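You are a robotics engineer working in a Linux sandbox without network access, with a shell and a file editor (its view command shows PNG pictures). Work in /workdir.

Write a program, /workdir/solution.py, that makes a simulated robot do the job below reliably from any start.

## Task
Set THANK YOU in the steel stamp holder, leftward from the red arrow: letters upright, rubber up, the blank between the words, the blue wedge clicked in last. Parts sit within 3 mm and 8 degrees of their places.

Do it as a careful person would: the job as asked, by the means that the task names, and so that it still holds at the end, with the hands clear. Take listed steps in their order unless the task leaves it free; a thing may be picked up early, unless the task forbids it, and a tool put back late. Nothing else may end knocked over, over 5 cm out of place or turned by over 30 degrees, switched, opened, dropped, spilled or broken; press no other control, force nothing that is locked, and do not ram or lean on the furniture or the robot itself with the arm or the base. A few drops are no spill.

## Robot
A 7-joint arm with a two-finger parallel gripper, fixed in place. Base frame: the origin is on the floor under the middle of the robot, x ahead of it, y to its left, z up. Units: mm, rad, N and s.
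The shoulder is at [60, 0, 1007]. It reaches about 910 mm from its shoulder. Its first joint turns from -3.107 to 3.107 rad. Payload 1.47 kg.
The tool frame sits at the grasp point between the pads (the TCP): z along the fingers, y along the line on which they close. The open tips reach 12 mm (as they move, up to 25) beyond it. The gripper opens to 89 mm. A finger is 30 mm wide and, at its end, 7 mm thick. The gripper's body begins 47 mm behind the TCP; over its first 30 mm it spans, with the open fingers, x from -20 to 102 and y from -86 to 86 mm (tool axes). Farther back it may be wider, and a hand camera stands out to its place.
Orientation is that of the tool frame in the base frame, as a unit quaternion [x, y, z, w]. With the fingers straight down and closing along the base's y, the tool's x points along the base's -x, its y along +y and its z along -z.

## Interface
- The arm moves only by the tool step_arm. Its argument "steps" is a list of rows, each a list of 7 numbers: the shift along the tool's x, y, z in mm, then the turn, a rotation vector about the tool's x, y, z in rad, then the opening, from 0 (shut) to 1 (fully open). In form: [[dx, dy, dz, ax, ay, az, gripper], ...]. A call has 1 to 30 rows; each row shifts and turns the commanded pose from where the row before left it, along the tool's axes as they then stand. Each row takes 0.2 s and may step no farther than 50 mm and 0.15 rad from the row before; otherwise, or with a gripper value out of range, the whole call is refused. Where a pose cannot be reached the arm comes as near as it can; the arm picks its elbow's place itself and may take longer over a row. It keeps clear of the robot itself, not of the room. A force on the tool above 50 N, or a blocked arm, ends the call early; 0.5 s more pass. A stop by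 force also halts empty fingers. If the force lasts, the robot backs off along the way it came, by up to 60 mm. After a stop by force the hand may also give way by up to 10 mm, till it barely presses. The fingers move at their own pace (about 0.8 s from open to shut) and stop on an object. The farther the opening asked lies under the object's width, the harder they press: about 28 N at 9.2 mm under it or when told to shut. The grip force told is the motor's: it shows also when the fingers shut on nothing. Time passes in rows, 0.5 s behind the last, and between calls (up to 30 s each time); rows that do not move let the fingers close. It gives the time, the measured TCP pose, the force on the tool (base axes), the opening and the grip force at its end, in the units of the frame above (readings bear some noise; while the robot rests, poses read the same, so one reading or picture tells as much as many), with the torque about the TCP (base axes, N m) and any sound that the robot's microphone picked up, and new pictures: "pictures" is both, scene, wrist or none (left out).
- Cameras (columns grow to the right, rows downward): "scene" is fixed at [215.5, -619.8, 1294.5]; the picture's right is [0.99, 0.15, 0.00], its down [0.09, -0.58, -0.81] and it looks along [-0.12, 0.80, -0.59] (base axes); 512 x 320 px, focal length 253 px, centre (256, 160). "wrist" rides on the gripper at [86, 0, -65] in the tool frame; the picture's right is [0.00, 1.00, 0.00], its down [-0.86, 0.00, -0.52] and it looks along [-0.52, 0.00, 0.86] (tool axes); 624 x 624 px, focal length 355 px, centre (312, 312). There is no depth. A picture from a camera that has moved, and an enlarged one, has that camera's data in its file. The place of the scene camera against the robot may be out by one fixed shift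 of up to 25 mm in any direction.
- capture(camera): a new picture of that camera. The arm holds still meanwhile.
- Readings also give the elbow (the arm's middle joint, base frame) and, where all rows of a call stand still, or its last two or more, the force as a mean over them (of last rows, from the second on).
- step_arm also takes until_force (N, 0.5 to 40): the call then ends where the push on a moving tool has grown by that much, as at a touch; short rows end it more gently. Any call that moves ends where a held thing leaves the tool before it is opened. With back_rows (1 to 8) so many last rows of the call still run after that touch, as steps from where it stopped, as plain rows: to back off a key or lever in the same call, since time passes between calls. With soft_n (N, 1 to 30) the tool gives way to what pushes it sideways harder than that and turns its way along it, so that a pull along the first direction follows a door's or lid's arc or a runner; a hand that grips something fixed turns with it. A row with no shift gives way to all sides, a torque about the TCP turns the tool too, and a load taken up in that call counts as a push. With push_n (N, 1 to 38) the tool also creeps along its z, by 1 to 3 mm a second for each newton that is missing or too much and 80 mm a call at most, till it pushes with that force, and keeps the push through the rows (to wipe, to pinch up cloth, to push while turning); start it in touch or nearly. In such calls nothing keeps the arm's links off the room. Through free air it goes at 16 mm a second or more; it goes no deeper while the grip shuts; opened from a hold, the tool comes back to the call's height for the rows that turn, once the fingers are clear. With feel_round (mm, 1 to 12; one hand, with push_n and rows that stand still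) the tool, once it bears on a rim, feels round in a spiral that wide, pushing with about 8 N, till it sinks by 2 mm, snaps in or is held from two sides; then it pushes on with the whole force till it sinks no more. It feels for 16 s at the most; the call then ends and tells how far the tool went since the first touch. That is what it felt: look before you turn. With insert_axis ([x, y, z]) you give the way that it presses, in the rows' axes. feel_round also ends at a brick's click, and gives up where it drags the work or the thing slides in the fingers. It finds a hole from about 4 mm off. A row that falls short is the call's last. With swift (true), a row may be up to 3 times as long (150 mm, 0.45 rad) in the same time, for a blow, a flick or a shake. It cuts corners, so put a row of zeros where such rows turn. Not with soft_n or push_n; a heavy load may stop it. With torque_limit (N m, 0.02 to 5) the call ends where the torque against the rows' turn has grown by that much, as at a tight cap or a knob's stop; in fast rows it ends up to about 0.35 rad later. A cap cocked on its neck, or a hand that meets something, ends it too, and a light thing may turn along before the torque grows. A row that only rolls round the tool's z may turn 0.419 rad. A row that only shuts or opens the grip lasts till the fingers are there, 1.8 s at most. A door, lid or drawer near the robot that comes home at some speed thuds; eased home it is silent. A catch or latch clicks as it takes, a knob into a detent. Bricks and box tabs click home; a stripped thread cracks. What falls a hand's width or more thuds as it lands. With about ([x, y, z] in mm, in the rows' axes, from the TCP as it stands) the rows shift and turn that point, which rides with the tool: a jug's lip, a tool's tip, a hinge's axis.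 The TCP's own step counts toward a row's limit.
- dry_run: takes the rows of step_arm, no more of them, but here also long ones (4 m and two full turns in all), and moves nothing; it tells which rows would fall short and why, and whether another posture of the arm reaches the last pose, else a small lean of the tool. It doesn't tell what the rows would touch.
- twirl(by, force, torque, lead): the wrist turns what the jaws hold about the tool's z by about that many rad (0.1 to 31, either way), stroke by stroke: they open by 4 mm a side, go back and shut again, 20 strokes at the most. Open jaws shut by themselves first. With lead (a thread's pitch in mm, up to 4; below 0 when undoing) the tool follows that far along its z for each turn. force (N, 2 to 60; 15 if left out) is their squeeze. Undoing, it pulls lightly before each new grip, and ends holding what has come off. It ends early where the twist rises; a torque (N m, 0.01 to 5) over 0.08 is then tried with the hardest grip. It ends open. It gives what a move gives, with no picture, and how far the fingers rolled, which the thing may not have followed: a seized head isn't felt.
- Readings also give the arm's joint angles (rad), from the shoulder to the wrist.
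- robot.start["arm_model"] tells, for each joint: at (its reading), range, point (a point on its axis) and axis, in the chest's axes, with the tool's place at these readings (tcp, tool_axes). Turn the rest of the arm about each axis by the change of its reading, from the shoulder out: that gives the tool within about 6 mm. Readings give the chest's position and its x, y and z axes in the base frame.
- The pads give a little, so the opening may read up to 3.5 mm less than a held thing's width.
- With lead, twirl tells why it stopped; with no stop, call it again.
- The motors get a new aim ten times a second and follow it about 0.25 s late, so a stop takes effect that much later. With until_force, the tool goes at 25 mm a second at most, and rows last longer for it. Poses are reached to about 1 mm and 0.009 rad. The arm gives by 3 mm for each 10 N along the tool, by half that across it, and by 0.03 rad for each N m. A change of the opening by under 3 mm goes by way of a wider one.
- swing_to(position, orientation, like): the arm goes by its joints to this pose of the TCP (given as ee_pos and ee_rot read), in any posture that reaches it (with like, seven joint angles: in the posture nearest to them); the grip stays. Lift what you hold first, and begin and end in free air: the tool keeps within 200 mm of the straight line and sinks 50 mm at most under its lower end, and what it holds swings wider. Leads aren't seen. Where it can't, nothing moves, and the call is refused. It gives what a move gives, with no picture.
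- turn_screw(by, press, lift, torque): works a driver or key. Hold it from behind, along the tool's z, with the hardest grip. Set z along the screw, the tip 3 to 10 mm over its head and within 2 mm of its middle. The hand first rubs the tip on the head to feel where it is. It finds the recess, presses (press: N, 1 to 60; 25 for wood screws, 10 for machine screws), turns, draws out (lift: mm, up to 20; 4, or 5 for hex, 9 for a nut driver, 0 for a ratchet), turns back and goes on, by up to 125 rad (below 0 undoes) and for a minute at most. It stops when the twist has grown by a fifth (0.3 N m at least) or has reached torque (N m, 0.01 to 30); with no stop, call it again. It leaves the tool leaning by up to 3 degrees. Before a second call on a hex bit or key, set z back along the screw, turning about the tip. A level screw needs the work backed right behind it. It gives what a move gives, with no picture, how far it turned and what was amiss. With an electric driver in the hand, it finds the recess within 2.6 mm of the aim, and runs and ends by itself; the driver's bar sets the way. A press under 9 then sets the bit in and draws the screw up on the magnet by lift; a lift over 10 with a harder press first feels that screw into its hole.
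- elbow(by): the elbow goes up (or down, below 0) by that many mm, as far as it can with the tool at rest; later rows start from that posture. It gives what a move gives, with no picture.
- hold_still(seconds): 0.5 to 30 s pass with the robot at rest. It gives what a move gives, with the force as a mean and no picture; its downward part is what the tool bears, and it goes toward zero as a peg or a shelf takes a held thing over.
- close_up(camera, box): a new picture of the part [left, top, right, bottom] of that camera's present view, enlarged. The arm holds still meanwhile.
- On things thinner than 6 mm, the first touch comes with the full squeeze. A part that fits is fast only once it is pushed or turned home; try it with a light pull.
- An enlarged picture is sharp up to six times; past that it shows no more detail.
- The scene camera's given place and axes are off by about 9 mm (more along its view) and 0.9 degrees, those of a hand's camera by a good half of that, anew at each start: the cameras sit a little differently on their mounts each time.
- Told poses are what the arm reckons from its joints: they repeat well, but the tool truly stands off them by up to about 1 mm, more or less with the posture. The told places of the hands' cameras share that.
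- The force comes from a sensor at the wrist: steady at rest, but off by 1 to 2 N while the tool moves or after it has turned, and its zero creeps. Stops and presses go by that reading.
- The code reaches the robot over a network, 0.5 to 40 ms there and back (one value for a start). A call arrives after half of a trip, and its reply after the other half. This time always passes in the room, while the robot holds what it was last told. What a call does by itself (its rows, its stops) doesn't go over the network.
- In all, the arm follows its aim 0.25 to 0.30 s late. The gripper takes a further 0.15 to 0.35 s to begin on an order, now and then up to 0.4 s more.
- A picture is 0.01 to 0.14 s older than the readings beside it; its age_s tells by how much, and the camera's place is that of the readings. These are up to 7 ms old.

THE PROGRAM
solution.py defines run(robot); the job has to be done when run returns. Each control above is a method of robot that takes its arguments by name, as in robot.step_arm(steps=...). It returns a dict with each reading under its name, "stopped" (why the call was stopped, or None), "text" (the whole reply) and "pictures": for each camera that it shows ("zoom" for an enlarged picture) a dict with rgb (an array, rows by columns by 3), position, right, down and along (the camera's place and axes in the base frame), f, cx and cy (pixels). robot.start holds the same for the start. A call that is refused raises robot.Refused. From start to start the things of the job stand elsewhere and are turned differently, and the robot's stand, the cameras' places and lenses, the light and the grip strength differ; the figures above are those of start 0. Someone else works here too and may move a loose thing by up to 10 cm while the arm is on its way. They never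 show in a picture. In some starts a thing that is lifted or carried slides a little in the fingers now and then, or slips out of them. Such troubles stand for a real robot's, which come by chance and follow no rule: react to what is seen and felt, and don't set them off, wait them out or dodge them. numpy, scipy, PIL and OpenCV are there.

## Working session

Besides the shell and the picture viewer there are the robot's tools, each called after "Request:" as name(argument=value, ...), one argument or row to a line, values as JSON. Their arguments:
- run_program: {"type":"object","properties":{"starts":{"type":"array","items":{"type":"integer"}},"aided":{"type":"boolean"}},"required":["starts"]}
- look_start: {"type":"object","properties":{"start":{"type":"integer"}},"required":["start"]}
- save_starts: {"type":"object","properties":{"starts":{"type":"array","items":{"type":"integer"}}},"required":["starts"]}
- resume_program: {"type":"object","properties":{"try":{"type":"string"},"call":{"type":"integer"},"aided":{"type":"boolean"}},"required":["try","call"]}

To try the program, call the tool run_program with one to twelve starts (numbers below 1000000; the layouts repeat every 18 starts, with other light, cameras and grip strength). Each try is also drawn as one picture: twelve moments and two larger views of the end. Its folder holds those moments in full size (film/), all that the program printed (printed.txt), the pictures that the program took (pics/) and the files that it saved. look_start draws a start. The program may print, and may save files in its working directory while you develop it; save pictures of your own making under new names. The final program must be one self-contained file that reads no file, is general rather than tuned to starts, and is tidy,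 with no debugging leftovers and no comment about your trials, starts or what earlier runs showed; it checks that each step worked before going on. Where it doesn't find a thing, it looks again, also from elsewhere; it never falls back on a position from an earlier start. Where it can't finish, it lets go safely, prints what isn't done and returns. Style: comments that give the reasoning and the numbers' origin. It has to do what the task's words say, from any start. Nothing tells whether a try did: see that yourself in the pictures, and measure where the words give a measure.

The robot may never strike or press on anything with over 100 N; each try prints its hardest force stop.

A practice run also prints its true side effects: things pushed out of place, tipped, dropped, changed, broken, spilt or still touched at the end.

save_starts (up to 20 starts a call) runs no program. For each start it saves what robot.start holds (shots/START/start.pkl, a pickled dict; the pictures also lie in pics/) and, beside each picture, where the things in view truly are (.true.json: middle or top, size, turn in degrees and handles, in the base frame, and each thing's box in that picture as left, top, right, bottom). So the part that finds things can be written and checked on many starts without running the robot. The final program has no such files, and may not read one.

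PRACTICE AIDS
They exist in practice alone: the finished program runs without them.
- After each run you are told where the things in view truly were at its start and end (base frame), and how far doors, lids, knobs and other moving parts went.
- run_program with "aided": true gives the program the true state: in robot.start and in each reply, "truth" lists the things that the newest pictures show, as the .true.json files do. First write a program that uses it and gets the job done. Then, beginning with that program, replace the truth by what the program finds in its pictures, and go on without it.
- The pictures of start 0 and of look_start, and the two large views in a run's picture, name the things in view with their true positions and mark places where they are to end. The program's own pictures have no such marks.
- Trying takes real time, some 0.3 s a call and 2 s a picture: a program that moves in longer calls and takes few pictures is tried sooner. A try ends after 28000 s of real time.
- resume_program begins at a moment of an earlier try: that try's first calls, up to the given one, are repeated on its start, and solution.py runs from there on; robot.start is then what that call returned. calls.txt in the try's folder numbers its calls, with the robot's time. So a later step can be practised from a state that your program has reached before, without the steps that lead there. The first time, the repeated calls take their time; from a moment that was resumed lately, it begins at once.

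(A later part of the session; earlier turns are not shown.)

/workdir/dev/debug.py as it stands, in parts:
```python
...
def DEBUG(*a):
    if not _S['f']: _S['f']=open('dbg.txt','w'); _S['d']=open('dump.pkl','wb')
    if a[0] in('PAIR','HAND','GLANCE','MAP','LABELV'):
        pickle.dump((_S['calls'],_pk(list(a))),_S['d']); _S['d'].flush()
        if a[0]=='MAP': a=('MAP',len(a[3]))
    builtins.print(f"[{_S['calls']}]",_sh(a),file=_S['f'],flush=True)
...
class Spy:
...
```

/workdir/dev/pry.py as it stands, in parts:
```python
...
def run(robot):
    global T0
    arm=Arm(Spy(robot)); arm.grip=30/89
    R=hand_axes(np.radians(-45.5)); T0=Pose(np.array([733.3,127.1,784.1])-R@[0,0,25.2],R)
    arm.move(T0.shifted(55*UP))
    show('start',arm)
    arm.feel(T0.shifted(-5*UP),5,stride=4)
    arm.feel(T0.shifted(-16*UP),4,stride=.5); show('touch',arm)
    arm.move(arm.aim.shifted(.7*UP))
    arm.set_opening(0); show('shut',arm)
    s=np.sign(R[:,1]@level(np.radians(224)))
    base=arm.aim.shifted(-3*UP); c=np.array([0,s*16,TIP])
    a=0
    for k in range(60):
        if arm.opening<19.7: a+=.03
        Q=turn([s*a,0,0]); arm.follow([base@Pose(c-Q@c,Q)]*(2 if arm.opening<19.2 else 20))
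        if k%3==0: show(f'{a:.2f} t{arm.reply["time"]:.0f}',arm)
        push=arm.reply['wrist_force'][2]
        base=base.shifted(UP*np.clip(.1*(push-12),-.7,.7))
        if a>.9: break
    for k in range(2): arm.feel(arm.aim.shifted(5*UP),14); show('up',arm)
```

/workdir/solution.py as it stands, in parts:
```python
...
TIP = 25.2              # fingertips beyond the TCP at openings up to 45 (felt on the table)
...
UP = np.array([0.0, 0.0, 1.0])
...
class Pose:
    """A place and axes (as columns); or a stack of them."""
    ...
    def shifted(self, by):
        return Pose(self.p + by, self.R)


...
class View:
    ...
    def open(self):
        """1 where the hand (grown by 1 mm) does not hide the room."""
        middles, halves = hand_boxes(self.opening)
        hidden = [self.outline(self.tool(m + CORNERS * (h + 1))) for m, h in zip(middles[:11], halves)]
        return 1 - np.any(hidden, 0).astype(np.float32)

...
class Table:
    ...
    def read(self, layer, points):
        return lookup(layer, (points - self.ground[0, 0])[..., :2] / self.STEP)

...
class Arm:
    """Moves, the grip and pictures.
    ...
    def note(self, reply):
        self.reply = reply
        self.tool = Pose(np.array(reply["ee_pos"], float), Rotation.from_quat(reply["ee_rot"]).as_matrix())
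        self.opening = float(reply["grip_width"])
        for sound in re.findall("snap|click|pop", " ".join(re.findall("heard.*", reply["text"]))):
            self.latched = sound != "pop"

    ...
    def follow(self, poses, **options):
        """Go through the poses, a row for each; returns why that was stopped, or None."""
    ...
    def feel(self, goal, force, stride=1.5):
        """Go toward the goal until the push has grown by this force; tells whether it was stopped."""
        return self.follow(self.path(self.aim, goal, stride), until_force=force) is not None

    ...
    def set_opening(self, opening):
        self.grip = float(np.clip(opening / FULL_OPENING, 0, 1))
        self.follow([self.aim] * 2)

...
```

Request:
resume_program(
  try="023_start26",
  call=305,
  aided=true,
)

```text
start 26: the program ran to its end; ended at 658 s after 49 calls; force stops 0; side effects: type y is still touched; type rack is still touched; picture: runs/026_start26/film.png
truly, at the start (base frame, mm): letter t block middle [528.0, 222.0, 769.0], turned 140.0 degrees; letter h block middle [447.0, 236.0, 777.0], turned 99.0 degrees; letter a block middle [601.0, 3.0, 777.0], turned 98.0 degrees; letter n block middle [750.0, -19.0, 777.0], turned 140.0 degrees; letter k block middle [499.0, 182.0, 777.0], turned 119.0 degrees; blank stamp block middle [753.0, -89.0, 776.0], turned -59.0 degrees; letter y block middle [733.0, 128.0, 786.0], turned 45.0 degrees; letter o block middle [633.0, 232.0, 785.0], turned -45.0 degrees; letter u block middle [541.0, 32.0, 777.0], turned 99.0 degrees; blue wedge middle [842.0, 45.0, 778.0], turned 103.0 degrees; steel stamp holder middle [488.0, 347.0, 769.0], turned -45.0 degrees; letter f block middle [546.0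, 144.0, 785.0], turned -45.0 degrees; letter l block middle [667.0, 198.0, 785.0], turned -45.0 degrees; letter e block middle [658.0, 120.0, 785.0], turned -45.0 degrees; letter stamp rack middle [658.0, 120.0, 767.0], turned -45.0 degrees
truly, at the end (base frame, mm): letter y block middle [726.0, 124.0, 792.0], turned 45.0 degrees; letter o block middle [633.0, 235.0, 789.0], turned -45.0 degrees; letter u block middle [541.0, 32.0, 777.0], turned 99.0 degrees; letter e block middle [657.0, 123.0, 788.0], turned -45.0 degrees; letter stamp rack middle [657.0, 124.0, 769.0], turned -45.0 degrees; letter l block middle [667.0, 201.0, 789.0], turned -45.0 degrees; printed box card middle [823.0, 229.0, 762.0], turned -63.0 degrees; letter f block middle [545.0, 148.0, 786.0], turned -45.0 degrees; pale paper offcut middle [879.0, 226.0, 760.0], its own corners [[866.0, 239.0, 760.0], [882.0, 212.0, 760.0], [892.0, 216.0, 760.0], [877.0, 239.0, 760.0]], 100% lying open; kraft paper offcut middle [884.0, 234.0, 760.0], its own corners [[867.0, 242.0, 760.0], [887.0, 215.0, 760.0], [903.0, 226.0, 760.0], [880.0, 252.0, 760.0]], 100% lying open; white paper sliver middle [873.0, 250.0, 762.0], its own corners [[865.0, 247.0, 762.0], [866.0, 243.0, 762.0], [881.0, 253.0, 762.0], [879.0, 257.0, 762.0]], 100% lying open; kraft paper offcut middle [862.0, 261.0, 762.0], its own corners [[850.0, 261.0, 762.0], [857.0, 256.0, 762.0], [878.0, 257.0, 762.0], [865.0, 270.0, 762.0]], 100% lying open; paper triangle middle [768.0, 367.0, 762.0], its own corners [[760.0, 365.0, 762.0], [775.0, 356.0, 762.0], [775.0, 356.0, 762.0], [770.0, 381.0, 762.0]], 100% lying open; dyed paper strip middle [845.0, 342.0, 765.0], its own corners [[835.0, 305.0, 768.0], [853.0, 301.0, 770.0],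 [855.0, 381.0, 762.0], [855.0, 381.0, 762.0]], 100% lying open; red painted card middle [926.0, 314.0, 770.0], turned 41.0 degrees; dyed paper strip middle [840.0, 375.0, 763.0], its own corners [[815.0, 326.0, 762.0], [827.0, 322.0, 763.0], [867.0, 422.0, 764.0], [853.0, 430.0, 763.0]], 100% lying open
```

```bash
cd /workdir && grep "\] X" runs/$(ls runs | tail -1)/dbg.txt | sed 's/  */ /g; s/\. / /g; s/, -4[56], 0)\] None//; s/,//g'
```

```text
[1] X start [ -0.1 0.4 -55 ] 0.00 [ 0 -0 -0.] [-0.01 0 0 ] 30.00 [(733 128 786 45 0) (658 120 767
[3] X touch [-0.2 0.2 10.3] 0.00 [ 0 0 -1.] [ 0.01 -0.05 0 ] 30.00 [(733 128 786 45 0) (658 120 767 -45 0)] stopped in row 16: the force on the tool chan
[5] X shut [-0.4 -0.1 9.1] 0.00 [ 0 -0 0.] [ 0.02 -0.04 -0.03] 18.10 [(733 128 786 45 0) (657 120 767
[6] X 0.03 t490 [-0.4 0.3 9.2] 0.02 [ 1 -1 -4.] [-0.35 -0 -0.08] 18.10 [(733 128 786 45 0) (657 120 767
[9] X 0.12 t492 [0 2.3 8.8] 0.11 [ -1 -3 -12.] [-0.98 -0.17 0 ] 19.90 [(732 127 786 45 1) (657 120 767
[12] X 0.18 t506 [0 4.5 8 ] 0.19 [ -4 3 -23.] [-0.84 -0.28 0 ] 19.50 [(732 126 786 45 6) (657 120 767
[15] X 0.24 t520 [-0 6.3 7.3] 0.24 [ -4 4 -24.] [-0.87 -0.17 -0.21] 19.50 [(731 126 786 45 9) (657 120 767
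[18] X 0.30 t534 [0.1 7.8 7 ] 0.30 [ -3 1 -20.] [-0.67 -0.18 0.05] 19.90 [(731 125 786 45 11) (657 120 767
[21] X 0.33 t547 [-0.2 9.8 6.8] 0.33 [ 1 -3 -11.] [-0.47 -0.06 -0.02] 19.90 [(730 124 786 45 13) (656 119 767
[24] X 0.36 t561 [-0.9 11.7 6.7] 0.35 [-1 2 -6.] [-0.56 0.09 -0.1 ] 19.50 [(728 124 786 45 15) (655 119 767
[27] X 0.42 t575 [-1.4 11.4 6.4] 0.42 [ 0 1 -3.] [-0.47 0.11 -0.07] 19.50 [(729 125 787 45 18) (656 121 767
[30] X 0.48 t585 [-0.8 12.4 6.3] 0.47 [-1 1 -6.] [-0.73 0.08 -0.19] 19.50 [(729 125 787 44 22) (657 122 767
[33] X 0.57 t599 [-0.3 15.4 6.5] 0.58 [ -3 2 -13.] [-0.52 0.01 -0.01] 19.50 [(729 124 787 44 28) (657 122 767
[36] X 0.66 t612 [-0.6 18 6.4] 0.67 [ -5 3 -19.] [-0.43 -0.14 0.11] 19.50 [(728 124 787 44 32) (658 122 767
[39] X 0.72 t623 [-0.5 19.7 6.8] 0.72 [ -2 -2 -16.] [-0.75 -0.09 0.1 ] 19.50 [(728 123 787 44 36) (658 122 767
[42] X 0.81 t636 [ 0.9 25.4 6.8] 0.80 [ -1 1 -15.] [-0.86 -0.07 0.1 ] 19.50 [(726 119 787 44 39) (656 119 767
[45] X 0.87 t650 [-0.2 25.7 6.6] 0.87 [ 1 5 -12.] [-0.91 -0.33 -0.26] 19.50 [(726 122 788 44 43) (657 121 767
[47] X up [-1 25.7 6.4] 0.89 [ 2 1 -3.] [-0.79 0.18 -0.08] 19.50 [(726 122 788 44 43) (657 122 767
[48] X up [-2.6 25.1 3 ] 0.90 [-0 1 1.] [-0.32 0.08 -0.02] 19.10 [(726 124 792 45 46) (657 124 769 -45 2)] None
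```

```bash
cd /workdir && python3 - <<'EOF'
s=open('dev/pry.py').read()
s=s.replace('arm.grip=30/89','arm.grip=34/89').replace('np.radians(-45.5)','np.radians(44.5)').replace('np.radians(224)','np.radians(134)').replace('s*16','s*18').replace('19.7','23.7').replace('19.2','23.2').replace('a>.9','a>.5').replace('range(60)','range(45)')
open('dev/pry.py','w').write(s)
EOF
cat src/*.py dev/debug.py dev/pry.py > solution.py
```

```text
(no output)
```

Request:
resume_program(
  try="023_start26",
  call=305,
  aided=true,
)

```text
start 26: the program ran to its end; ended at 685 s after 53 calls; force stops 0; side effects: type y is still touched; picture: runs/027_start26/film.png
truly, at the start (base frame, mm): letter t block middle [528.0, 222.0, 769.0], turned 140.0 degrees; letter h block middle [447.0, 236.0, 777.0], turned 99.0 degrees; letter a block middle [601.0, 3.0, 777.0], turned 98.0 degrees; letter n block middle [750.0, -19.0, 777.0], turned 140.0 degrees; letter k block middle [499.0, 182.0, 777.0], turned 119.0 degrees; blank stamp block middle [753.0, -89.0, 776.0], turned -59.0 degrees; letter y block middle [733.0, 128.0, 786.0], turned 45.0 degrees; letter o block middle [633.0, 232.0, 785.0], turned -45.0 degrees; letter u block middle [541.0, 32.0, 777.0], turned 99.0 degrees; blue wedge middle [842.0, 45.0, 778.0], turned 103.0 degrees; steel stamp holder middle [488.0, 347.0, 769.0], turned -45.0 degrees; letter f block middle [546.0, 144.0, 785.0], turned -45.0 degrees; letter l block middle [667.0, 198.0, 785.0], turned -45.0 degrees; letter e block middle [658.0, 120.0, 785.0], turned -45.0 degrees; letter stamp rack middle [658.0, 120.0, 767.0], turned -45.0 degrees
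truly, at the end (base frame, mm): letter t block middle [548.0, 293.0, 783.0], turned -45.0 degrees; letter h block middle [535.0, 306.0, 783.0], turned 135.0 degrees; letter a block middle [522.0, 319.0, 783.0], turned -45.0 degrees; letter y block middle [730.0, 132.0, 789.0], turned 44.0 degrees; letter o block middle [632.0, 236.0, 786.0], turned -46.0 degrees; letter u block middle [541.0, 32.0, 777.0], turned 99.0 degrees; letter e block middle [655.0, 124.0, 787.0], turned -45.0 degrees; letter stamp rack middle [655.0, 124.0, 769.0], turned -46.0 degrees; letter l block middle [665.0, 202.0, 786.0], turned -46.0 degrees; printed box card middle [823.0, 229.0, 762.0], turned -63.0 degrees; letter f block middle [543.0, 150.0, 786.0], turned -46.0 degrees; kraft paper offcut middle [884.0, 234.0, 760.0], its own corners [[867.0, 242.0, 760.0], [887.0, 215.0, 760.0], [903.0, 226.0, 760.0], [880.0, 252.0, 760.0]], 100% lying open; red painted card middle [926.0, 314.0, 770.0], turned 41.0 degrees; glue bottle middle [799.0, 425.0, 781.0], turned -172.0 degrees; steel stamp holder middle [488.0, 346.0, 769.0], turned -45.0 degrees; grey craft mat middle [742.0, 460.0, 761.0], turned -45.0 degrees
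```

```bash
cd /workdir && grep "\] X" runs/$(ls runs | tail -1)/dbg.txt | sed 's/  */ /g; s/\. / /g; s/, -4[56], 0)\] None//; s/,//g'
```

```text
[1] X start [ -0 -0.6 -55 ] 0.00 [-0 -0 -0.] [-0.02 0.02 -0.01] 34.00 [(733 128 786 45 0) (658 120 767
[3] X touch [ 0.1 -0.2 10.8] 0.00 [-0 -0 -1.] [-0.04 0 -0.01] 34.00 [(733 128 786 45 0) (658 120 767 -45 0)] stopped in row 16: the force on the tool chan
[5] X shut [ 0.3 -0.3 9.6] 0.00 [-0 0 -0.] [0.01 0.01 0 ] 22.10 [(734 128 786 45 0) (658 120 767
[6] X 0.03 t487 [ 0.3 -0.5 9.8] -0.02 [-1 -0 -4.] [ 0.41 0.01 -0.06] 22.10 [(734 128 786 45 0) (658 120 767
[9] X 0.12 t493 [ 0.4 -2.3 8.7] -0.12 [ -5 1 -15.] [ 1.03 -0.26 -0.26] 24.40 [(734 128 786 45 1) (658 121 767
[12] X 0.12 t507 [ 0.4 -2.4 8.7] -0.13 [ -6 2 -23.] [ 1.09 -0.17 -0.34] 24.40 [(734 129 786 45 1) (658 121 767
[15] X 0.12 t521 [ 0.5 -2.3 8.7] -0.13 [ -4 5 -21.] [ 0.87 -0.18 -0.38] 24.40 [(734 129 786 45 1) (658 121 767
[18] X 0.12 t534 [ 0.4 -2.4 8.7] -0.13 [ -2 7 -18.] [ 0.77 -0.16 -0.15] 24.40 [(734 129 786 45 1) (658 121 767
[21] X 0.12 t548 [-2.2 -1.7 8.3] -0.11 [ -0 -0 -12.] [ 0.73 -0.01 0.02] 24.40 [(732 126 786 44 0) (656 119 767
[24] X 0.12 t562 [ 1.4 -6.9 8.6] -0.12 [-2 -1 -6.] [ 0.81 0.12 -0.08] 24.40 [(731 132 786 45 1) (655 125 767
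[27] X 0.12 t576 [-1.1 -1.1 8.5] -0.12 [-1 1 -4.] [ 0.77 0.1 -0.02] 24.40 [(733 127 786 44 1) (657 119 767
[30] X 0.12 t590 [ 0.1 -2.5 8.5] -0.12 [-3 2 -6.] [ 0.74 -0.01 -0.15] 24.40 [(733 128 786 45 1) (658 121 767
[33] X 0.12 t603 [ 0 -2.6 8.5] -0.12 [ -5 2 -15.] [ 0.86 -0.19 -0.19] 24.40 [(733 128 786 45 1) (658 121 767
[36] X 0.12 t617 [ 0.4 -2.7 8.5] -0.12 [ -8 1 -20.] [ 0.91 -0.26 -0.22] 24.40 [(733 129 786 45 1) (658 121 767
[39] X 0.12 t631 [ 0.5 -2.8 8.5] -0.12 [ -6 4 -18.] [ 0.88 -0.09 -0.15] 24.40 [(733 129 786 45 1) (658 121 767
[42] X 0.12 t644 [ 3.2 -9.6 8.4] -0.12 [ -2 -1 -14.] [ 0.81 -0.06 -0.07] 24.40 [(731 136 786 45 1) (655 128 767
[45] X 0.12 t658 [-1.8 -0.5 8.3] -0.12 [ 1 2 -8.] [ 0.7 -0.07 -0.19] 24.40 [(733 126 786 45 1) (657 118 767
[48] X 0.12 t672 [-0.6 -3.8 8.7] -0.12 [-3 2 -7.] [ 0.71 0.02 -0.07] 24.40 [(732 129 786 44 1) (656 121 767
[51] X up [ 0.8 -5.8 8.4] -0.12 [-1 2 -2.] [ 0.64 0.09 -0.11] 24.40 [(732 131 786 45 1) (656 124 767
[52] X up [ 0.4 -6.7 5.2] -0.12 [-0 -2 -0.] [ 0.63 -0.03 -0.01] 23.50 [(730 132 789 44 2) (655 124 769 -46 1)] None
```

```bash
cd /workdir && cat > dev/pry.py <<'EOF'

def show(tag,arm):
    r=arm.reply
    w=[(*map(int,t['centre']),int(t['yaw']),t['tilt']) for t in r.get('truth',[]) if 'letter y' in t['name'] or 'rack' in t['name']]
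    DEBUG('X',tag,round(r['time']),((arm.tool.p-T0.p)@T0.R).round(1),(np.array(r['wrist_force'])@T0.R).round(1),(np.array(r['ft_torque'])@T0.R).round(2),str(w),r['stopped'] and r['stopped'][:45])
def run(robot):
    global T0
    arm=Arm(Spy(robot)); arm.grip=34/89
    R=arm.tool.R; T0=Pose(np.array([733.3,127.1,784.1])-R@[6,0,25.2],R)
    arm.feel(T0.shifted(-5*UP),5,stride=4)
    for k in range(14):
        arm.follow([T0.shifted(-6*UP)]*3); arm.follow([T0.shifted(-9*UP)]*3); f0=arm.reply['wrist_force'][2]
        arm.set_opening(0)
        for j in range(5):
            arm.note(arm.robot.step_arm(steps=[[0,0,0,0,.0014,0,0]]*30,about=[-15,0,TIP],push_n=8,pictures='none'))
            if k<1 or j==4 and k%2: show(f'{k}.{j}',arm)
        arm.note(arm.robot.step_arm(steps=[[0,0,-2,0,-.035,0,0]]*6+[[0]*7]*3,about=[6,0,TIP],pictures='none'))
        arm.aim=arm.tool
        show(f'lift {f0}',arm)
        if f0-arm.reply['wrist_force'][2]<.6: break
        arm.follow([T0.shifted(-8*UP)]*3); arm.set_opening(32)
    arm.feel(arm.aim.shifted(10*UP),14); show('up',arm)
EOF
cat src/*.py dev/debug.py dev/pry.py > solution.py
```

```text
(no output)
```

Request:
resume_program(
  try="023_start26",
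  call=305,
  aided=true,
)

```text
start 26: the program ran to its end; ended at 982 s after 133 calls; force stops 0; side effects: none; picture: runs/028_start26/film.png
truly, at the start (base frame, mm): letter t block middle [528.0, 222.0, 769.0], turned 140.0 degrees; letter h block middle [447.0, 236.0, 777.0], turned 99.0 degrees; letter a block middle [601.0, 3.0, 777.0], turned 98.0 degrees; letter n block middle [750.0, -19.0, 777.0], turned 140.0 degrees; letter k block middle [499.0, 182.0, 777.0], turned 119.0 degrees; blank stamp block middle [753.0, -89.0, 776.0], turned -59.0 degrees; letter y block middle [733.0, 128.0, 786.0], turned 45.0 degrees; letter o block middle [633.0, 232.0, 785.0], turned -45.0 degrees; letter u block middle [541.0, 32.0, 777.0], turned 99.0 degrees; blue wedge middle [842.0, 45.0, 778.0], turned 103.0 degrees; steel stamp holder middle [488.0, 347.0, 769.0], turned -45.0 degrees; letter f block middle [546.0, 144.0, 785.0], turned -45.0 degrees; letter l block middle [667.0, 198.0, 785.0], turned -45.0 degrees; letter e block middle [658.0, 120.0, 785.0], turned -45.0 degrees; letter stamp rack middle [658.0, 120.0, 767.0], turned -45.0 degrees
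truly, at the end (base frame, mm): letter t block middle [548.0, 293.0, 783.0], turned -45.0 degrees; letter h block middle [535.0, 306.0, 783.0], turned 135.0 degrees; letter a block middle [522.0, 319.0, 783.0], turned -45.0 degrees; letter y block middle [747.0, 139.0, 789.0], turned 44.0 degrees; letter o block middle [649.0, 245.0, 785.0], turned -46.0 degrees; letter u block middle [541.0, 32.0, 777.0], turned 99.0 degrees; letter e block middle [672.0, 133.0, 785.0], turned -46.0 degrees; letter stamp rack middle [672.0, 133.0, 767.0], turned -46.0 degrees; letter l block middle [683.0, 211.0, 785.0], turned -46.0 degrees; printed box card middle [823.0, 229.0, 762.0], turned -63.0 degrees; letter f block middle [561.0, 159.0, 785.0], turned -46.0 degrees; kraft paper offcut middle [884.0, 234.0, 760.0], its own corners [[867.0, 242.0, 760.0], [887.0, 215.0, 760.0], [903.0, 226.0, 760.0], [880.0, 252.0, 760.0]], 100% lying open; red painted card middle [926.0, 314.0, 770.0], turned 41.0 degrees; glue bottle middle [799.0, 425.0, 781.0], turned -172.0 degrees; steel stamp holder middle [488.0, 346.0, 769.0], turned -45.0 degrees; grey craft mat middle [742.0, 460.0, 761.0], turned -45.0 degrees
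```

```bash
cd /workdir && grep "\] X" runs/$(ls runs | tail -1)/dbg.txt | sed 's/  */ /g; s/\. / /g; s/)\] None//; s/,//g'
```

```text
[5] X 0.0 490 [-0.2 0.4 9.7] [-0.9 -0.6 -7.7] [ 0.04 -0.43 -0.23] [(734 128 786 45 0) (659 120 767 -45 0
[6] X 0.1 496 [-1 0.3 9.3] [-0.8 -1 -7.6] [-0.01 -0.48 -0.26] [(734 128 786 45 0) (659 120 767 -45 0
[7] X 0.2 503 [-2.3 0.3 8.5] [-2.2 -1.6 -9.2] [ 0.05 -0.41 -0.23] [(734 128 786 45 0) (659 120 767 -45 0
[8] X 0.3 509 [-3.2 0.6 8.1] [-1.8 -0.7 -8.8] [ 0.11 -0.41 -0.05] [(734 128 786 45 0) (659 120 767 -45 0
[9] X 0.4 516 [-4.5 0.4 7.7] [ 1 -0 -7.4] [ 0.09 -0.45 -0.04] [(734 128 786 45 1) (659 120 767 -45 0
[10] X lift -0.1 518 [-2.2 -0.6 0.6] [0.1 0.2 3.3] [-0.08 0.07 -0.02] [(732 127 791 44 2) (657 121 770 -46 1
[20] X 1.4 558 [-4.1 0.5 7.9] [-0.7 -1.5 -8.3] [-0.03 -0.52 0.01] [(735 129 787 44 1) (659 122 767 -46 0
[21] X lift -0.1 561 [-2.3 0.5 -0.3] [0.2 0.1 3.5] [-0.03 0.04 0.01] [(734 127 792 44 3) (659 121 771 -46 2
[32] X lift -0.2 603 [-2.3 0.3 -0.3] [0 0 3.8] [-0.14 0.1 -0.01] [(734 128 792 44 3) (659 122 771 -46 1
[42] X 3.4 643 [-4.2 0.8 7.8] [ 0.6 -0.2 -8.5] [ 0.2 -0.49 -0.01] [(737 130 787 44 2) (662 124 767 -46 0
[43] X lift -0.2 646 [-2.6 0.1 1.9] [-0.1 -0.1 3.6] [-0.08 0.07 -0.01] [(735 129 791 44 2) (660 123 769 -46 1
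[54] X lift 0.0 687 [-2.8 -0 2 ] [0 0.1 3.3] [ 0.02 -0.04 -0.03] [(736 130 791 44 3) (661 124 769 -46 1
[64] X 5.4 726 [-4.1 0.2 7.8] [ 1 0.3 -7.2] [-0.04 -0.48 -0.23] [(739 133 788 44 2) (664 126 767 -46 0
[65] X lift -0.4 729 [-2.8 -0.3 -0.3] [ 0.3 -0 3.2] [-0.01 0.01 0.04] [(737 131 793 44 4) (662 125 770 -46 2
[76] X lift -0.2 771 [-2.6 0.1 1.4] [-0.1 0 3.5] [-0.03 0 -0.05] [(738 132 792 44 3) (663 126 769 -46 1
[86] X 7.4 811 [-4 0.1 8 ] [-1 -1.5 -9.5] [-0 -0.59 0.03] [(742 136 788 44 2) (666 129 767 -46 0
[87] X lift -0.1 813 [-2.4 -0.7 1.8] [-0.3 -0.1 3.8] [-0.05 0.04 -0.01] [(740 134 791 44 3) (665 128 769 -46 1
[98] X lift -0.4 855 [-2.6 -0.5 0.7] [ 0.1 -0.2 3.7] [-0.09 0.02 0 ] [(740 135 792 44 3) (665 129 769 -46 2
[108] X 9.4 894 [-4.2 0.6 7.8] [-0.1 -0.6 -7.9] [ 0.11 -0.52 -0.02] [(744 137 789 44 1) (669 131 767 -46 0
[109] X lift -0.3 897 [-2.8 -0.3 1.5] [-0.1 -0.4 3.5] [-0.05 -0.05 -0.02] [(742 136 792 44 2) (667 130 769 -46 1
[120] X lift -0.3 938 [-2.6 -0.8 1.9] [-0.3 0 3.4] [ 0.08 -0.09 -0.05] [(743 138 792 44 1) (668 132 769 -46 1
[130] X 11.4 978 [-4.5 0.9 8.4] [-0.2 0.4 -8.3] [ 0.02 -0.23 -0.02] [(748 140 789 44 0) (672 133 767 -46 0
[131] X lift -0.4 980 [-2.8 -0.2 1.6] [-0 -0.1 0.6] [-0.02 -0.02 0 ] [(747 139 789 44 0) (672 133 767 -46 0
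[132] X up 982 [-2.1 -0 -8.6] [0.2 0.1 0.1] [ 0.01 -0.03 0 ] [(747 139 789 44 0) (672 133 767 -46 0
```

```bash
cd /workdir && wc -l src/*.py && cat src/10_base.py src/60_arm.py && cat dev/pry.py
```

```text
  241 src/10_base.py
  101 src/20_view.py
  124 src/30_label.py
  334 src/40_parts.py
  136 src/45_table.py
  139 src/50_plan.py
  121 src/60_arm.py
  429 src/70_job.py
 1625 total
"""Set THANK YOU in the steel stamp holder and lock the row with the blue wedge.

The wrist camera finds the holder by its label and is calibrated on that label.  Parts are found in
pairs of close-ups: letters by their rubber faces, the blank, the wedge and fallen blocks as boxes
of known size.  Each part is looked at again just before it is taken.  One that lies, is hemmed in
or stands too far away is first stood on a free patch of the table.  It is then lowered into the
slot, slid up to its neighbour and checked there.

Units: mm, rad, N.  Sizes of the things were measured in close-ups; the robot's are from its data
sheet where no other source is named.
"""
import copy
import itertools
import re
from contextlib import suppress
from dataclasses import dataclass, replace
from functools import cached_property, lru_cache

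import cv2
import numpy as np
from scipy.optimize import least_squares
from scipy.spatial.transform import Rotation

# ---------------------------------------------------------------------------------- the things
ROW = ["T", "H", "A", "N", "K", "blank", "Y", "O", "U", "wedge"]

# A part's axes: x along the row, y toward the letter's head, z toward the rubber.
LETTER_SIZE = np.array([18.0, 22.0, 34.0])      # 32 of wood, 1 of pink sheet, 1 of raised letter
SIZES = {"blank": np.array([18.0, 22.0, 32.0]), "wedge": np.array([14.0, 22.0, 36.0]),
         "holder": np.array([202.4, 58.0, 18.0]), "rack": np.array([250.0, 175.0, 14.0])}
TAPER = 0.18                                    # the wedge's lowest 8 mm narrow from 14 to 11.5
ROUNDING = 1.0                                  # radius of a part's edges

# The holder's frame lies on the table under the slot's middle: x toward the red arrow, y away from
# the label.  A part with these very axes stands upright as the label is read.
HOLDER_MIDDLE = np.array([0.0, -5.0, 9.0])
SLOT_END, SLOT_FLOOR, RIM = 89.4, 6.0, 18.0     # the slot is 178.8 by 22.8
END_PLAY = 2.8                                  # what the ten parts leave of its length
LABEL_Y = -22.9                                 # the label's middle line; it is 179 by 17

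POCKET_FLOOR = 8.0


def arc(x, y, rx, ry, start, end):
    angles = np.radians(np.linspace(start, end, 17))
    return [(x + rx * np.cos(a), y + ry * np.sin(a)) for a in angles]


# Letters as strokes in a unit square, for the rubber faces and for the label's words.
STROKES = {
    "A": [[(0, 0), (.5, 1), (1, 0)], [(.2, .3), (.8, .3)]],
    "D": [[(0, 0), *arc(.4, .5, .6, .5, -90, 90), (0, 1), (0, 0)]],
    "E": [[(1, 1), (0, 1), (0, 0), (1, 0)], [(0, .5), (.8, .5)]],
    "F": [[(1, 1), (0, 1), (0, 0)], [(0, .5), (.8, .5)]],
    "G": [[*arc(.53, .5, .53, .5, 40, 325), (1, .45), (.6, .45)]],
    "H": [[(0, 0), (0, 1)], [(1, 0), (1, 1)], [(0, .5), (1, .5)]],
    "I": [[(.5, 0), (.5, 1)]],
    "K": [[(0, 0), (0, 1)], [(.95, 1), (0, .39)], [(.35, .6), (1, 0)]],
    "L": [[(0, 1), (0, 0), (1, 0)]],
    "N": [[(0, 0), (0, 1), (1, 0), (1, 1)]],
    "O": [arc(.5, .5, .52, .5, 0, 180), arc(.5, .5, .52, .5, 180, 360)],
    "R": [[(0, 0), (0, 1), *arc(.6, .73, .35, .27, 90, -90), (0, .46)], [(.55, .46), (1, 0)]],
    "S": [arc(.5, .76, .46, .24, 20, 270) + arc(.5, .26, .5, .26, 90, -160)],
    "T": [[(0, 1), (1, 1)], [(.5, 1), (.5, 0)]],
    "U": [[(0, 1), *arc(.5, .3, .5, .3, 180, 360), (1, 1)]],
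    "W": [[(0, 1), (.23, 0), (.5, 1), (.77, 0), (1, 1)]],
    "Y": [[(0, 1), (.5, .45), (1, 1)], [(.5, .45), (.5, 0)]],
}
STAMPS = "THANKYOUEFL"                          # the kit's letters; E, F and L are to be left alone

# ---------------------------------------------------------------------------------- the robot
SHOULDER = np.array([60.0, 0.0, 1007.0])
FULL_OPENING = 89.0
TIP = 25.2              # fingertips beyond the TCP at openings up to 45 (felt on the table)
EYE = np.array([86.0, 0.0, -65.0])              # the wrist camera in the tool frame, and its axes
EYE_AXES = np.array([[0.0, -0.856, -0.517], [1.0, 0.0, 0.0], [0.0, -0.517, 0.856]])
PICTURE = 624           # the wrist picture's side, px
UP = np.array([0.0, 0.0, 1.0])


class GiveUp(Exception):
    """The job cannot be finished."""


class Setback(Exception):
    """A step failed; the job goes on from a fresh look."""


# ---------------------------------------------------------------------------------- geometry
def wrap(angle):
    return (angle + np.pi) % (2 * np.pi) - np.pi


def norm(v):
    return np.linalg.norm(v, axis=-1)


def turn(vector):
    return Rotation.from_rotvec(vector).as_matrix()


def turn_vector(matrix):
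    return Rotation.from_matrix(matrix).as_rotvec()


def spin(angle):
    """Turn(s) about the vertical."""
    return turn(np.multiply.outer(angle, UP))


def bearing(v):
    return np.arctan2(v[..., 1], v[..., 0])


def level(angle):
    return np.array([np.cos(angle), np.sin(angle), 0.0])


def grid(*axes):
    """All combinations of the axes' values, one to a row."""
    return np.stack(np.meshgrid(*axes, indexing="ij"), -1).reshape(-1, len(axes)).astype(float)


def sheet(xs, ys, z=0.0):
    """A level sheet of points, laid out as a picture with a row for each y."""
    x, y = np.meshgrid(xs, ys)
    return np.stack([x, y, np.full(x.shape, z)], -1)


@dataclass(frozen=True, eq=False)
class Pose:
    """A place and axes (as columns); or a stack of them."""
    p: np.ndarray
    R: np.ndarray

    def __matmul__(self, other):
        return Pose(self.p + (self.R @ other.p[..., None])[..., 0], self.R @ other.R)

    def __getitem__(self, index):
        return Pose(self.p[index], self.R[index])

    def __call__(self, points):
        """Points of this frame in the outer frame; a stack gives one set for each pose."""
        origin = self.p if self.p.ndim == 1 else self.p[:, None]
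        return np.asarray(points, float) @ np.swapaxes(self.R, -1, -2) + origin

    @property
    def inverse(self):
        back = np.swapaxes(self.R, -1, -2)
        return Pose(-(back @ self.p[..., None])[..., 0], back)

    def shifted(self, by):
        return Pose(self.p + by, self.R)


def flat_pose(x):
    """Pose(s) from x, y, z and a turn about the vertical."""
    x = np.asarray(x, float)
    return Pose(x[..., :3], spin(x[..., 3]))


def hand_axes(heading, pitch=0.0):
    """Fingers down, the camera's side toward the heading; a pitch above 0 raises that side."""
    return spin(heading) @ np.diag([1.0, -1.0, -1.0]) @ turn(np.multiply.outer(pitch, [0, 1, 0]))


def heading_of(axes):
    return bearing(axes[..., 1]) + np.pi / 2


def twist_of(tool):
    """How far the camera's side is turned from facing away from the robot."""
    return wrap(heading_of(tool.R) - bearing(tool.p - SHOULDER))


def lean_of(tool):
    return np.arccos(np.clip(-tool.R[..., 2, 2], -1, 1))


def in_reach(tool):
    """Whether the arm gets there with something to spare.

    By the arm's model the wrist lies 247 behind the TCP and 76 off the tool's axis, and at most 649
    from the shoulder.  The last joint ends where the camera's side faces the robot.
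    """
    flange = tool.p - 247 * tool.R[..., 2] - SHOULDER
    along = (flange * tool.R[..., 2]).sum(-1)
    wrist = np.hypot(along, np.sqrt(norm(flange) ** 2 - along ** 2) - 76)
    return (wrist < 634) & (norm(flange[..., :2]) > 235) & (abs(twist_of(tool)) < 2.5)


def hand_boxes(opening, stroke=0.0):
    """The hand as boxes in the tool frame (middles, half sizes), from its outline in pictures.

    The boxes take in the room that each finger sweeps as it shuts by the stroke.
    """
    w = opening / 2
    tip = np.interp(opening, [0, 35, 45, 62, 89], [TIP, TIP, 24.1, 21.3, 12.6])
    # (half width, outer y, rear z, front z) of a finger's plate, back, knuckle and outer link
    finger = [(16, w + 7.5, tip - 40, tip), (9, w + 14.5, tip - 45, tip - 14),
              (16, w + 17, -50, tip - 34), (8, w + 32, -70, tip - 44), (8, w + 54, -80, tip - 58)]
    spans = [[(-x, x), sorted((side * (w - stroke), side * y)), (rear, front)]
             for x, y, rear, front in finger for side in (1, -1)]
    spans += [[(-30, 30), (-53, 53), (-100, -45)],      # body
              [(-40, 40), (-50, 50), (-290, -100)],     # wrist
              [(-60, -30), (-20, 20), (-130, -76)],     # box on the hand's back
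              [(72, 112), (-25, 25), (-110, -62)]]      # camera
    spans = np.array(spans, float)
    return spans.mean(2), (spans[..., 1] - spans[..., 0]) / 2


CORNERS = grid([-1, 1], [-1, 1], [-1, 1])


def climb(score, start, spread, rounds=14, crowd=120):
    """Maximise a score that rates many guesses at once (cross-entropy method)."""
    rng = np.random.default_rng(0)
    best = mean = np.array(start, float)
    spread = np.array(spread, float)
    shape = np.eye(len(mean))
    for _ in range(rounds):
        steps = rng.multivariate_normal(np.zeros(len(mean)), shape, crowd)
        guesses = np.vstack([mean + steps * spread, mean, best])
        values = score(guesses)
        best, top = guesses[values.argmax()], values.max()
        elite = steps[np.argsort(-values[:crowd])[:crowd // 8]]
        mean = mean + elite.mean(0) * spread
        shape = 0.25 * shape + 0.75 * elite.T @ elite / len(elite)
    return best, top


def correlation(samples, pattern):
    a = samples - samples.mean(-1, keepdims=True)
    b = pattern - pattern.mean(-1, keepdims=True)
    return (a / (norm(a)[..., None] + 1e-6)) @ (b / norm(b)[..., None]).T


def blur(image, sigma):
    return cv2.GaussianBlur(image, (0, 0), sigma)


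# ---------------------------------------------------------------------------------- the arm
class Arm:
    """Moves, the grip and pictures.

    Rows count from the commanded pose, which is never told and which the tool misses by a scatter
    of about 0.5 mm.  So `aim` follows the rows sent and is drawn part of the way to each reading.
    """

    def __init__(self, robot):
        self.robot = robot
        self.mount = Pose(np.zeros(3), np.eye(3))
        self.white = None
        self.grip = 1.0
        self.latched = False        # the wedge snaps as its catch takes, and pops as it comes out
        self.note(robot.start)
        self.aim = self.tool
        self.first_view = self.view(robot.start["pictures"]["wrist"])

    def note(self, reply):
        self.reply = reply
        self.tool = Pose(np.array(reply["ee_pos"], float), Rotation.from_quat(reply["ee_rot"]).as_matrix())
        self.opening = float(reply["grip_width"])
        for sound in re.findall("snap|click|pop", " ".join(re.findall("heard.*", reply["text"]))):
            self.latched = sound != "pop"

    def path(self, start, goal, stride, turn_stride=0.125):
        """Poses along the straight line, turning the way round that the last joint allows."""
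        twist = -self.reply["joint angles"][6] if start is self.aim else 0.0
        near = bearing(start.p - SHOULDER)
        far = near + wrap(bearing(goal.p - SHOULDER) - near)
        swing = far + wrap(heading_of(goal.R) - far) - near - twist - wrap(heading_of(start.R) - near - twist)
        lean = turn_vector((spin(swing) @ start.R).T @ goal.R)
        count = int(np.ceil(max(norm(goal.p - start.p) / stride, np.hypot(swing, norm(lean)) / turn_stride, 1)))
        # Long moves begin and end with half a row, to spare what is held a jolt.
        shares = np.r_[np.arange(0.5, count), count] if count > 2 and stride > 6 else np.arange(count) + 1
        return [Pose(start.p + s * (goal.p - start.p), spin(s * swing) @ start.R @ turn(s * lean))
                for s in shares / count]

    def rows(self, poses):
        steps = [a.inverse @ b for a, b in zip([self.aim, *poses], poses)]
        return [[*step.p.tolist(), *turn_vector(step.R).tolist(), self.grip] for step in steps]

    def follow(self, poses, **options):
        """Go through the poses, a row for each; returns why that was stopped, or None."""
        for first in range(0, len(poses), 30):
            batch = poses[first:first + 30]
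            self.note(self.robot.step_arm(steps=self.rows(batch), pictures="none", **options))
            start, goal = self.aim, batch[-1]
            miss = turn_vector(goal.R.T @ self.tool.R)
            axes = goal.R @ turn(0.25 * miss) if norm(miss) < 0.02 else self.tool.R
            if self.reply["stopped"] or "out of reach" in self.reply["text"]:
                self.aim = Pose(self.tool.p, axes)
                return self.reply["stopped"] or "out of reach"
            # An error in the aim's axes adds to that of its place with the length of the move.
            trust = 0.4 if norm(goal.p - start.p) < 100 and norm(self.tool.p - goal.p) < 2 else 0.8
            self.aim = Pose(goal.p + trust * (self.tool.p - goal.p), axes)
        return None

    def move(self, goal, stride=40.0):
        """Go straight there through free air."""
        trouble = self.follow(self.path(self.aim, goal, stride))
        if trouble or norm(self.tool.p - goal.p) > 6:
            raise Setback(f"a move fell short ({trouble})")

    def feel(self, goal, force, stride=1.5):
        """Go toward the goal until the push has grown by this force; tells whether it was stopped."""
        return self.follow(self.path(self.aim, goal, stride), until_force=force) is not None

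    def fly(self, goal):
        """Go there by the joints, high above the table.

        Straight moves let the elbow drift out sideways; this also brings it back up, with the arm
        in one upright plane.
        """
        toward = float(bearing(goal.p - SHOULDER))
        like = [toward, 0.2, 0.0, 1.9, 0.0, 0.9, float(wrap(toward - heading_of(goal.R)))]
        try:
            self.note(self.robot.swing_to(position=goal.p.tolist(), like=like,
                                          orientation=Rotation.from_matrix(goal.R).as_quat().tolist()))
        except self.robot.Refused as refusal:
            if not self.can_pass([goal]):
                raise Setback("the arm finds no way") from refusal
            return self.move(goal)
        if self.reply["stopped"] or norm(self.tool.p - goal.p) > 6:
            self.aim = self.tool
            raise Setback(f"a swing fell short ({self.reply['stopped']})")
        self.aim = goal

    def set_opening(self, opening):
        self.grip = float(np.clip(opening / FULL_OPENING, 0, 1))
        self.follow([self.aim] * 2)

    def can_pass(self, goals):
        """Ask the robot whether straight moves get it through these poses."""
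        poses = []
        for start, goal in zip([self.aim, *goals], goals):
            poses += self.path(start, goal, 400.0, 0.8)
        return "fall short" not in self.robot.dry_run(steps=self.rows(poses))["text"]

    def view(self, picture):
        return View(picture, self.tool, self.opening, self.mount, self.white)

    def picture(self):
        return self.view(self.robot.capture(camera="wrist")["pictures"]["wrist"])

    def close_up(self, points):
        """An enlarged picture that takes in these points, as far as the camera's view does."""
        pixels = self.first_view.pixels(points, self.tool @ Pose(EYE, EYE_AXES) @ self.mount)
        pixels = np.clip(pixels, 0, PICTURE)
        side = int(np.clip(np.ptp(pixels, axis=0).max(), PICTURE / 6, PICTURE - 2))
        left, top = (int(x) for x in np.clip((pixels.min(0) + pixels.max(0) - side) / 2, 0, PICTURE - side))
        reply = self.robot.close_up(camera="wrist", box=[left, top, left + side, top + side])
        return self.view(reply["pictures"]["zoom"])


def aimed(eye, heading, pitch):
    """The tool's pose(s) with the camera at this place."""
    axes = hand_axes(heading, pitch)
    return Pose(eye - axes @ EYE, axes)



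def show(tag,arm):
    r=arm.reply
    w=[(*map(int,t['centre']),int(t['yaw']),t['tilt']) for t in r.get('truth',[]) if 'letter y' in t['name'] or 'rack' in t['name']]
    DEBUG('X',tag,round(r['time']),((arm.tool.p-T0.p)@T0.R).round(1),(np.array(r['wrist_force'])@T0.R).round(1),(np.array(r['ft_torque'])@T0.R).round(2),str(w),r['stopped'] and r['stopped'][:45])
def run(robot):
    global T0
    arm=Arm(Spy(robot)); arm.grip=34/89
    R=arm.tool.R; T0=Pose(np.array([733.3,127.1,784.1])-R@[6,0,25.2],R)
    arm.feel(T0.shifted(-5*UP),5,stride=4)
    for k in range(14):
        arm.follow([T0.shifted(-6*UP)]*3); arm.follow([T0.shifted(-9*UP)]*3); f0=arm.reply['wrist_force'][2]
        arm.set_opening(0)
        for j in range(5):
            arm.note(arm.robot.step_arm(steps=[[0,0,0,0,.0014,0,0]]*30,about=[-15,0,TIP],push_n=8,pictures='none'))
            if k<1 or j==4 and k%2: show(f'{k}.{j}',arm)
        arm.note(arm.robot.step_arm(steps=[[0,0,-2,0,-.035,0,0]]*6+[[0]*7]*3,about=[6,0,TIP],pictures='none'))
        arm.aim=arm.tool
        show(f'lift {f0}',arm)
        if f0-arm.reply['wrist_force'][2]<.6: break
        arm.follow([T0.shifted(-8*UP)]*3); arm.set_opening(32)
    arm.feel(arm.aim.shifted(10*UP),14); show('up',arm)
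```

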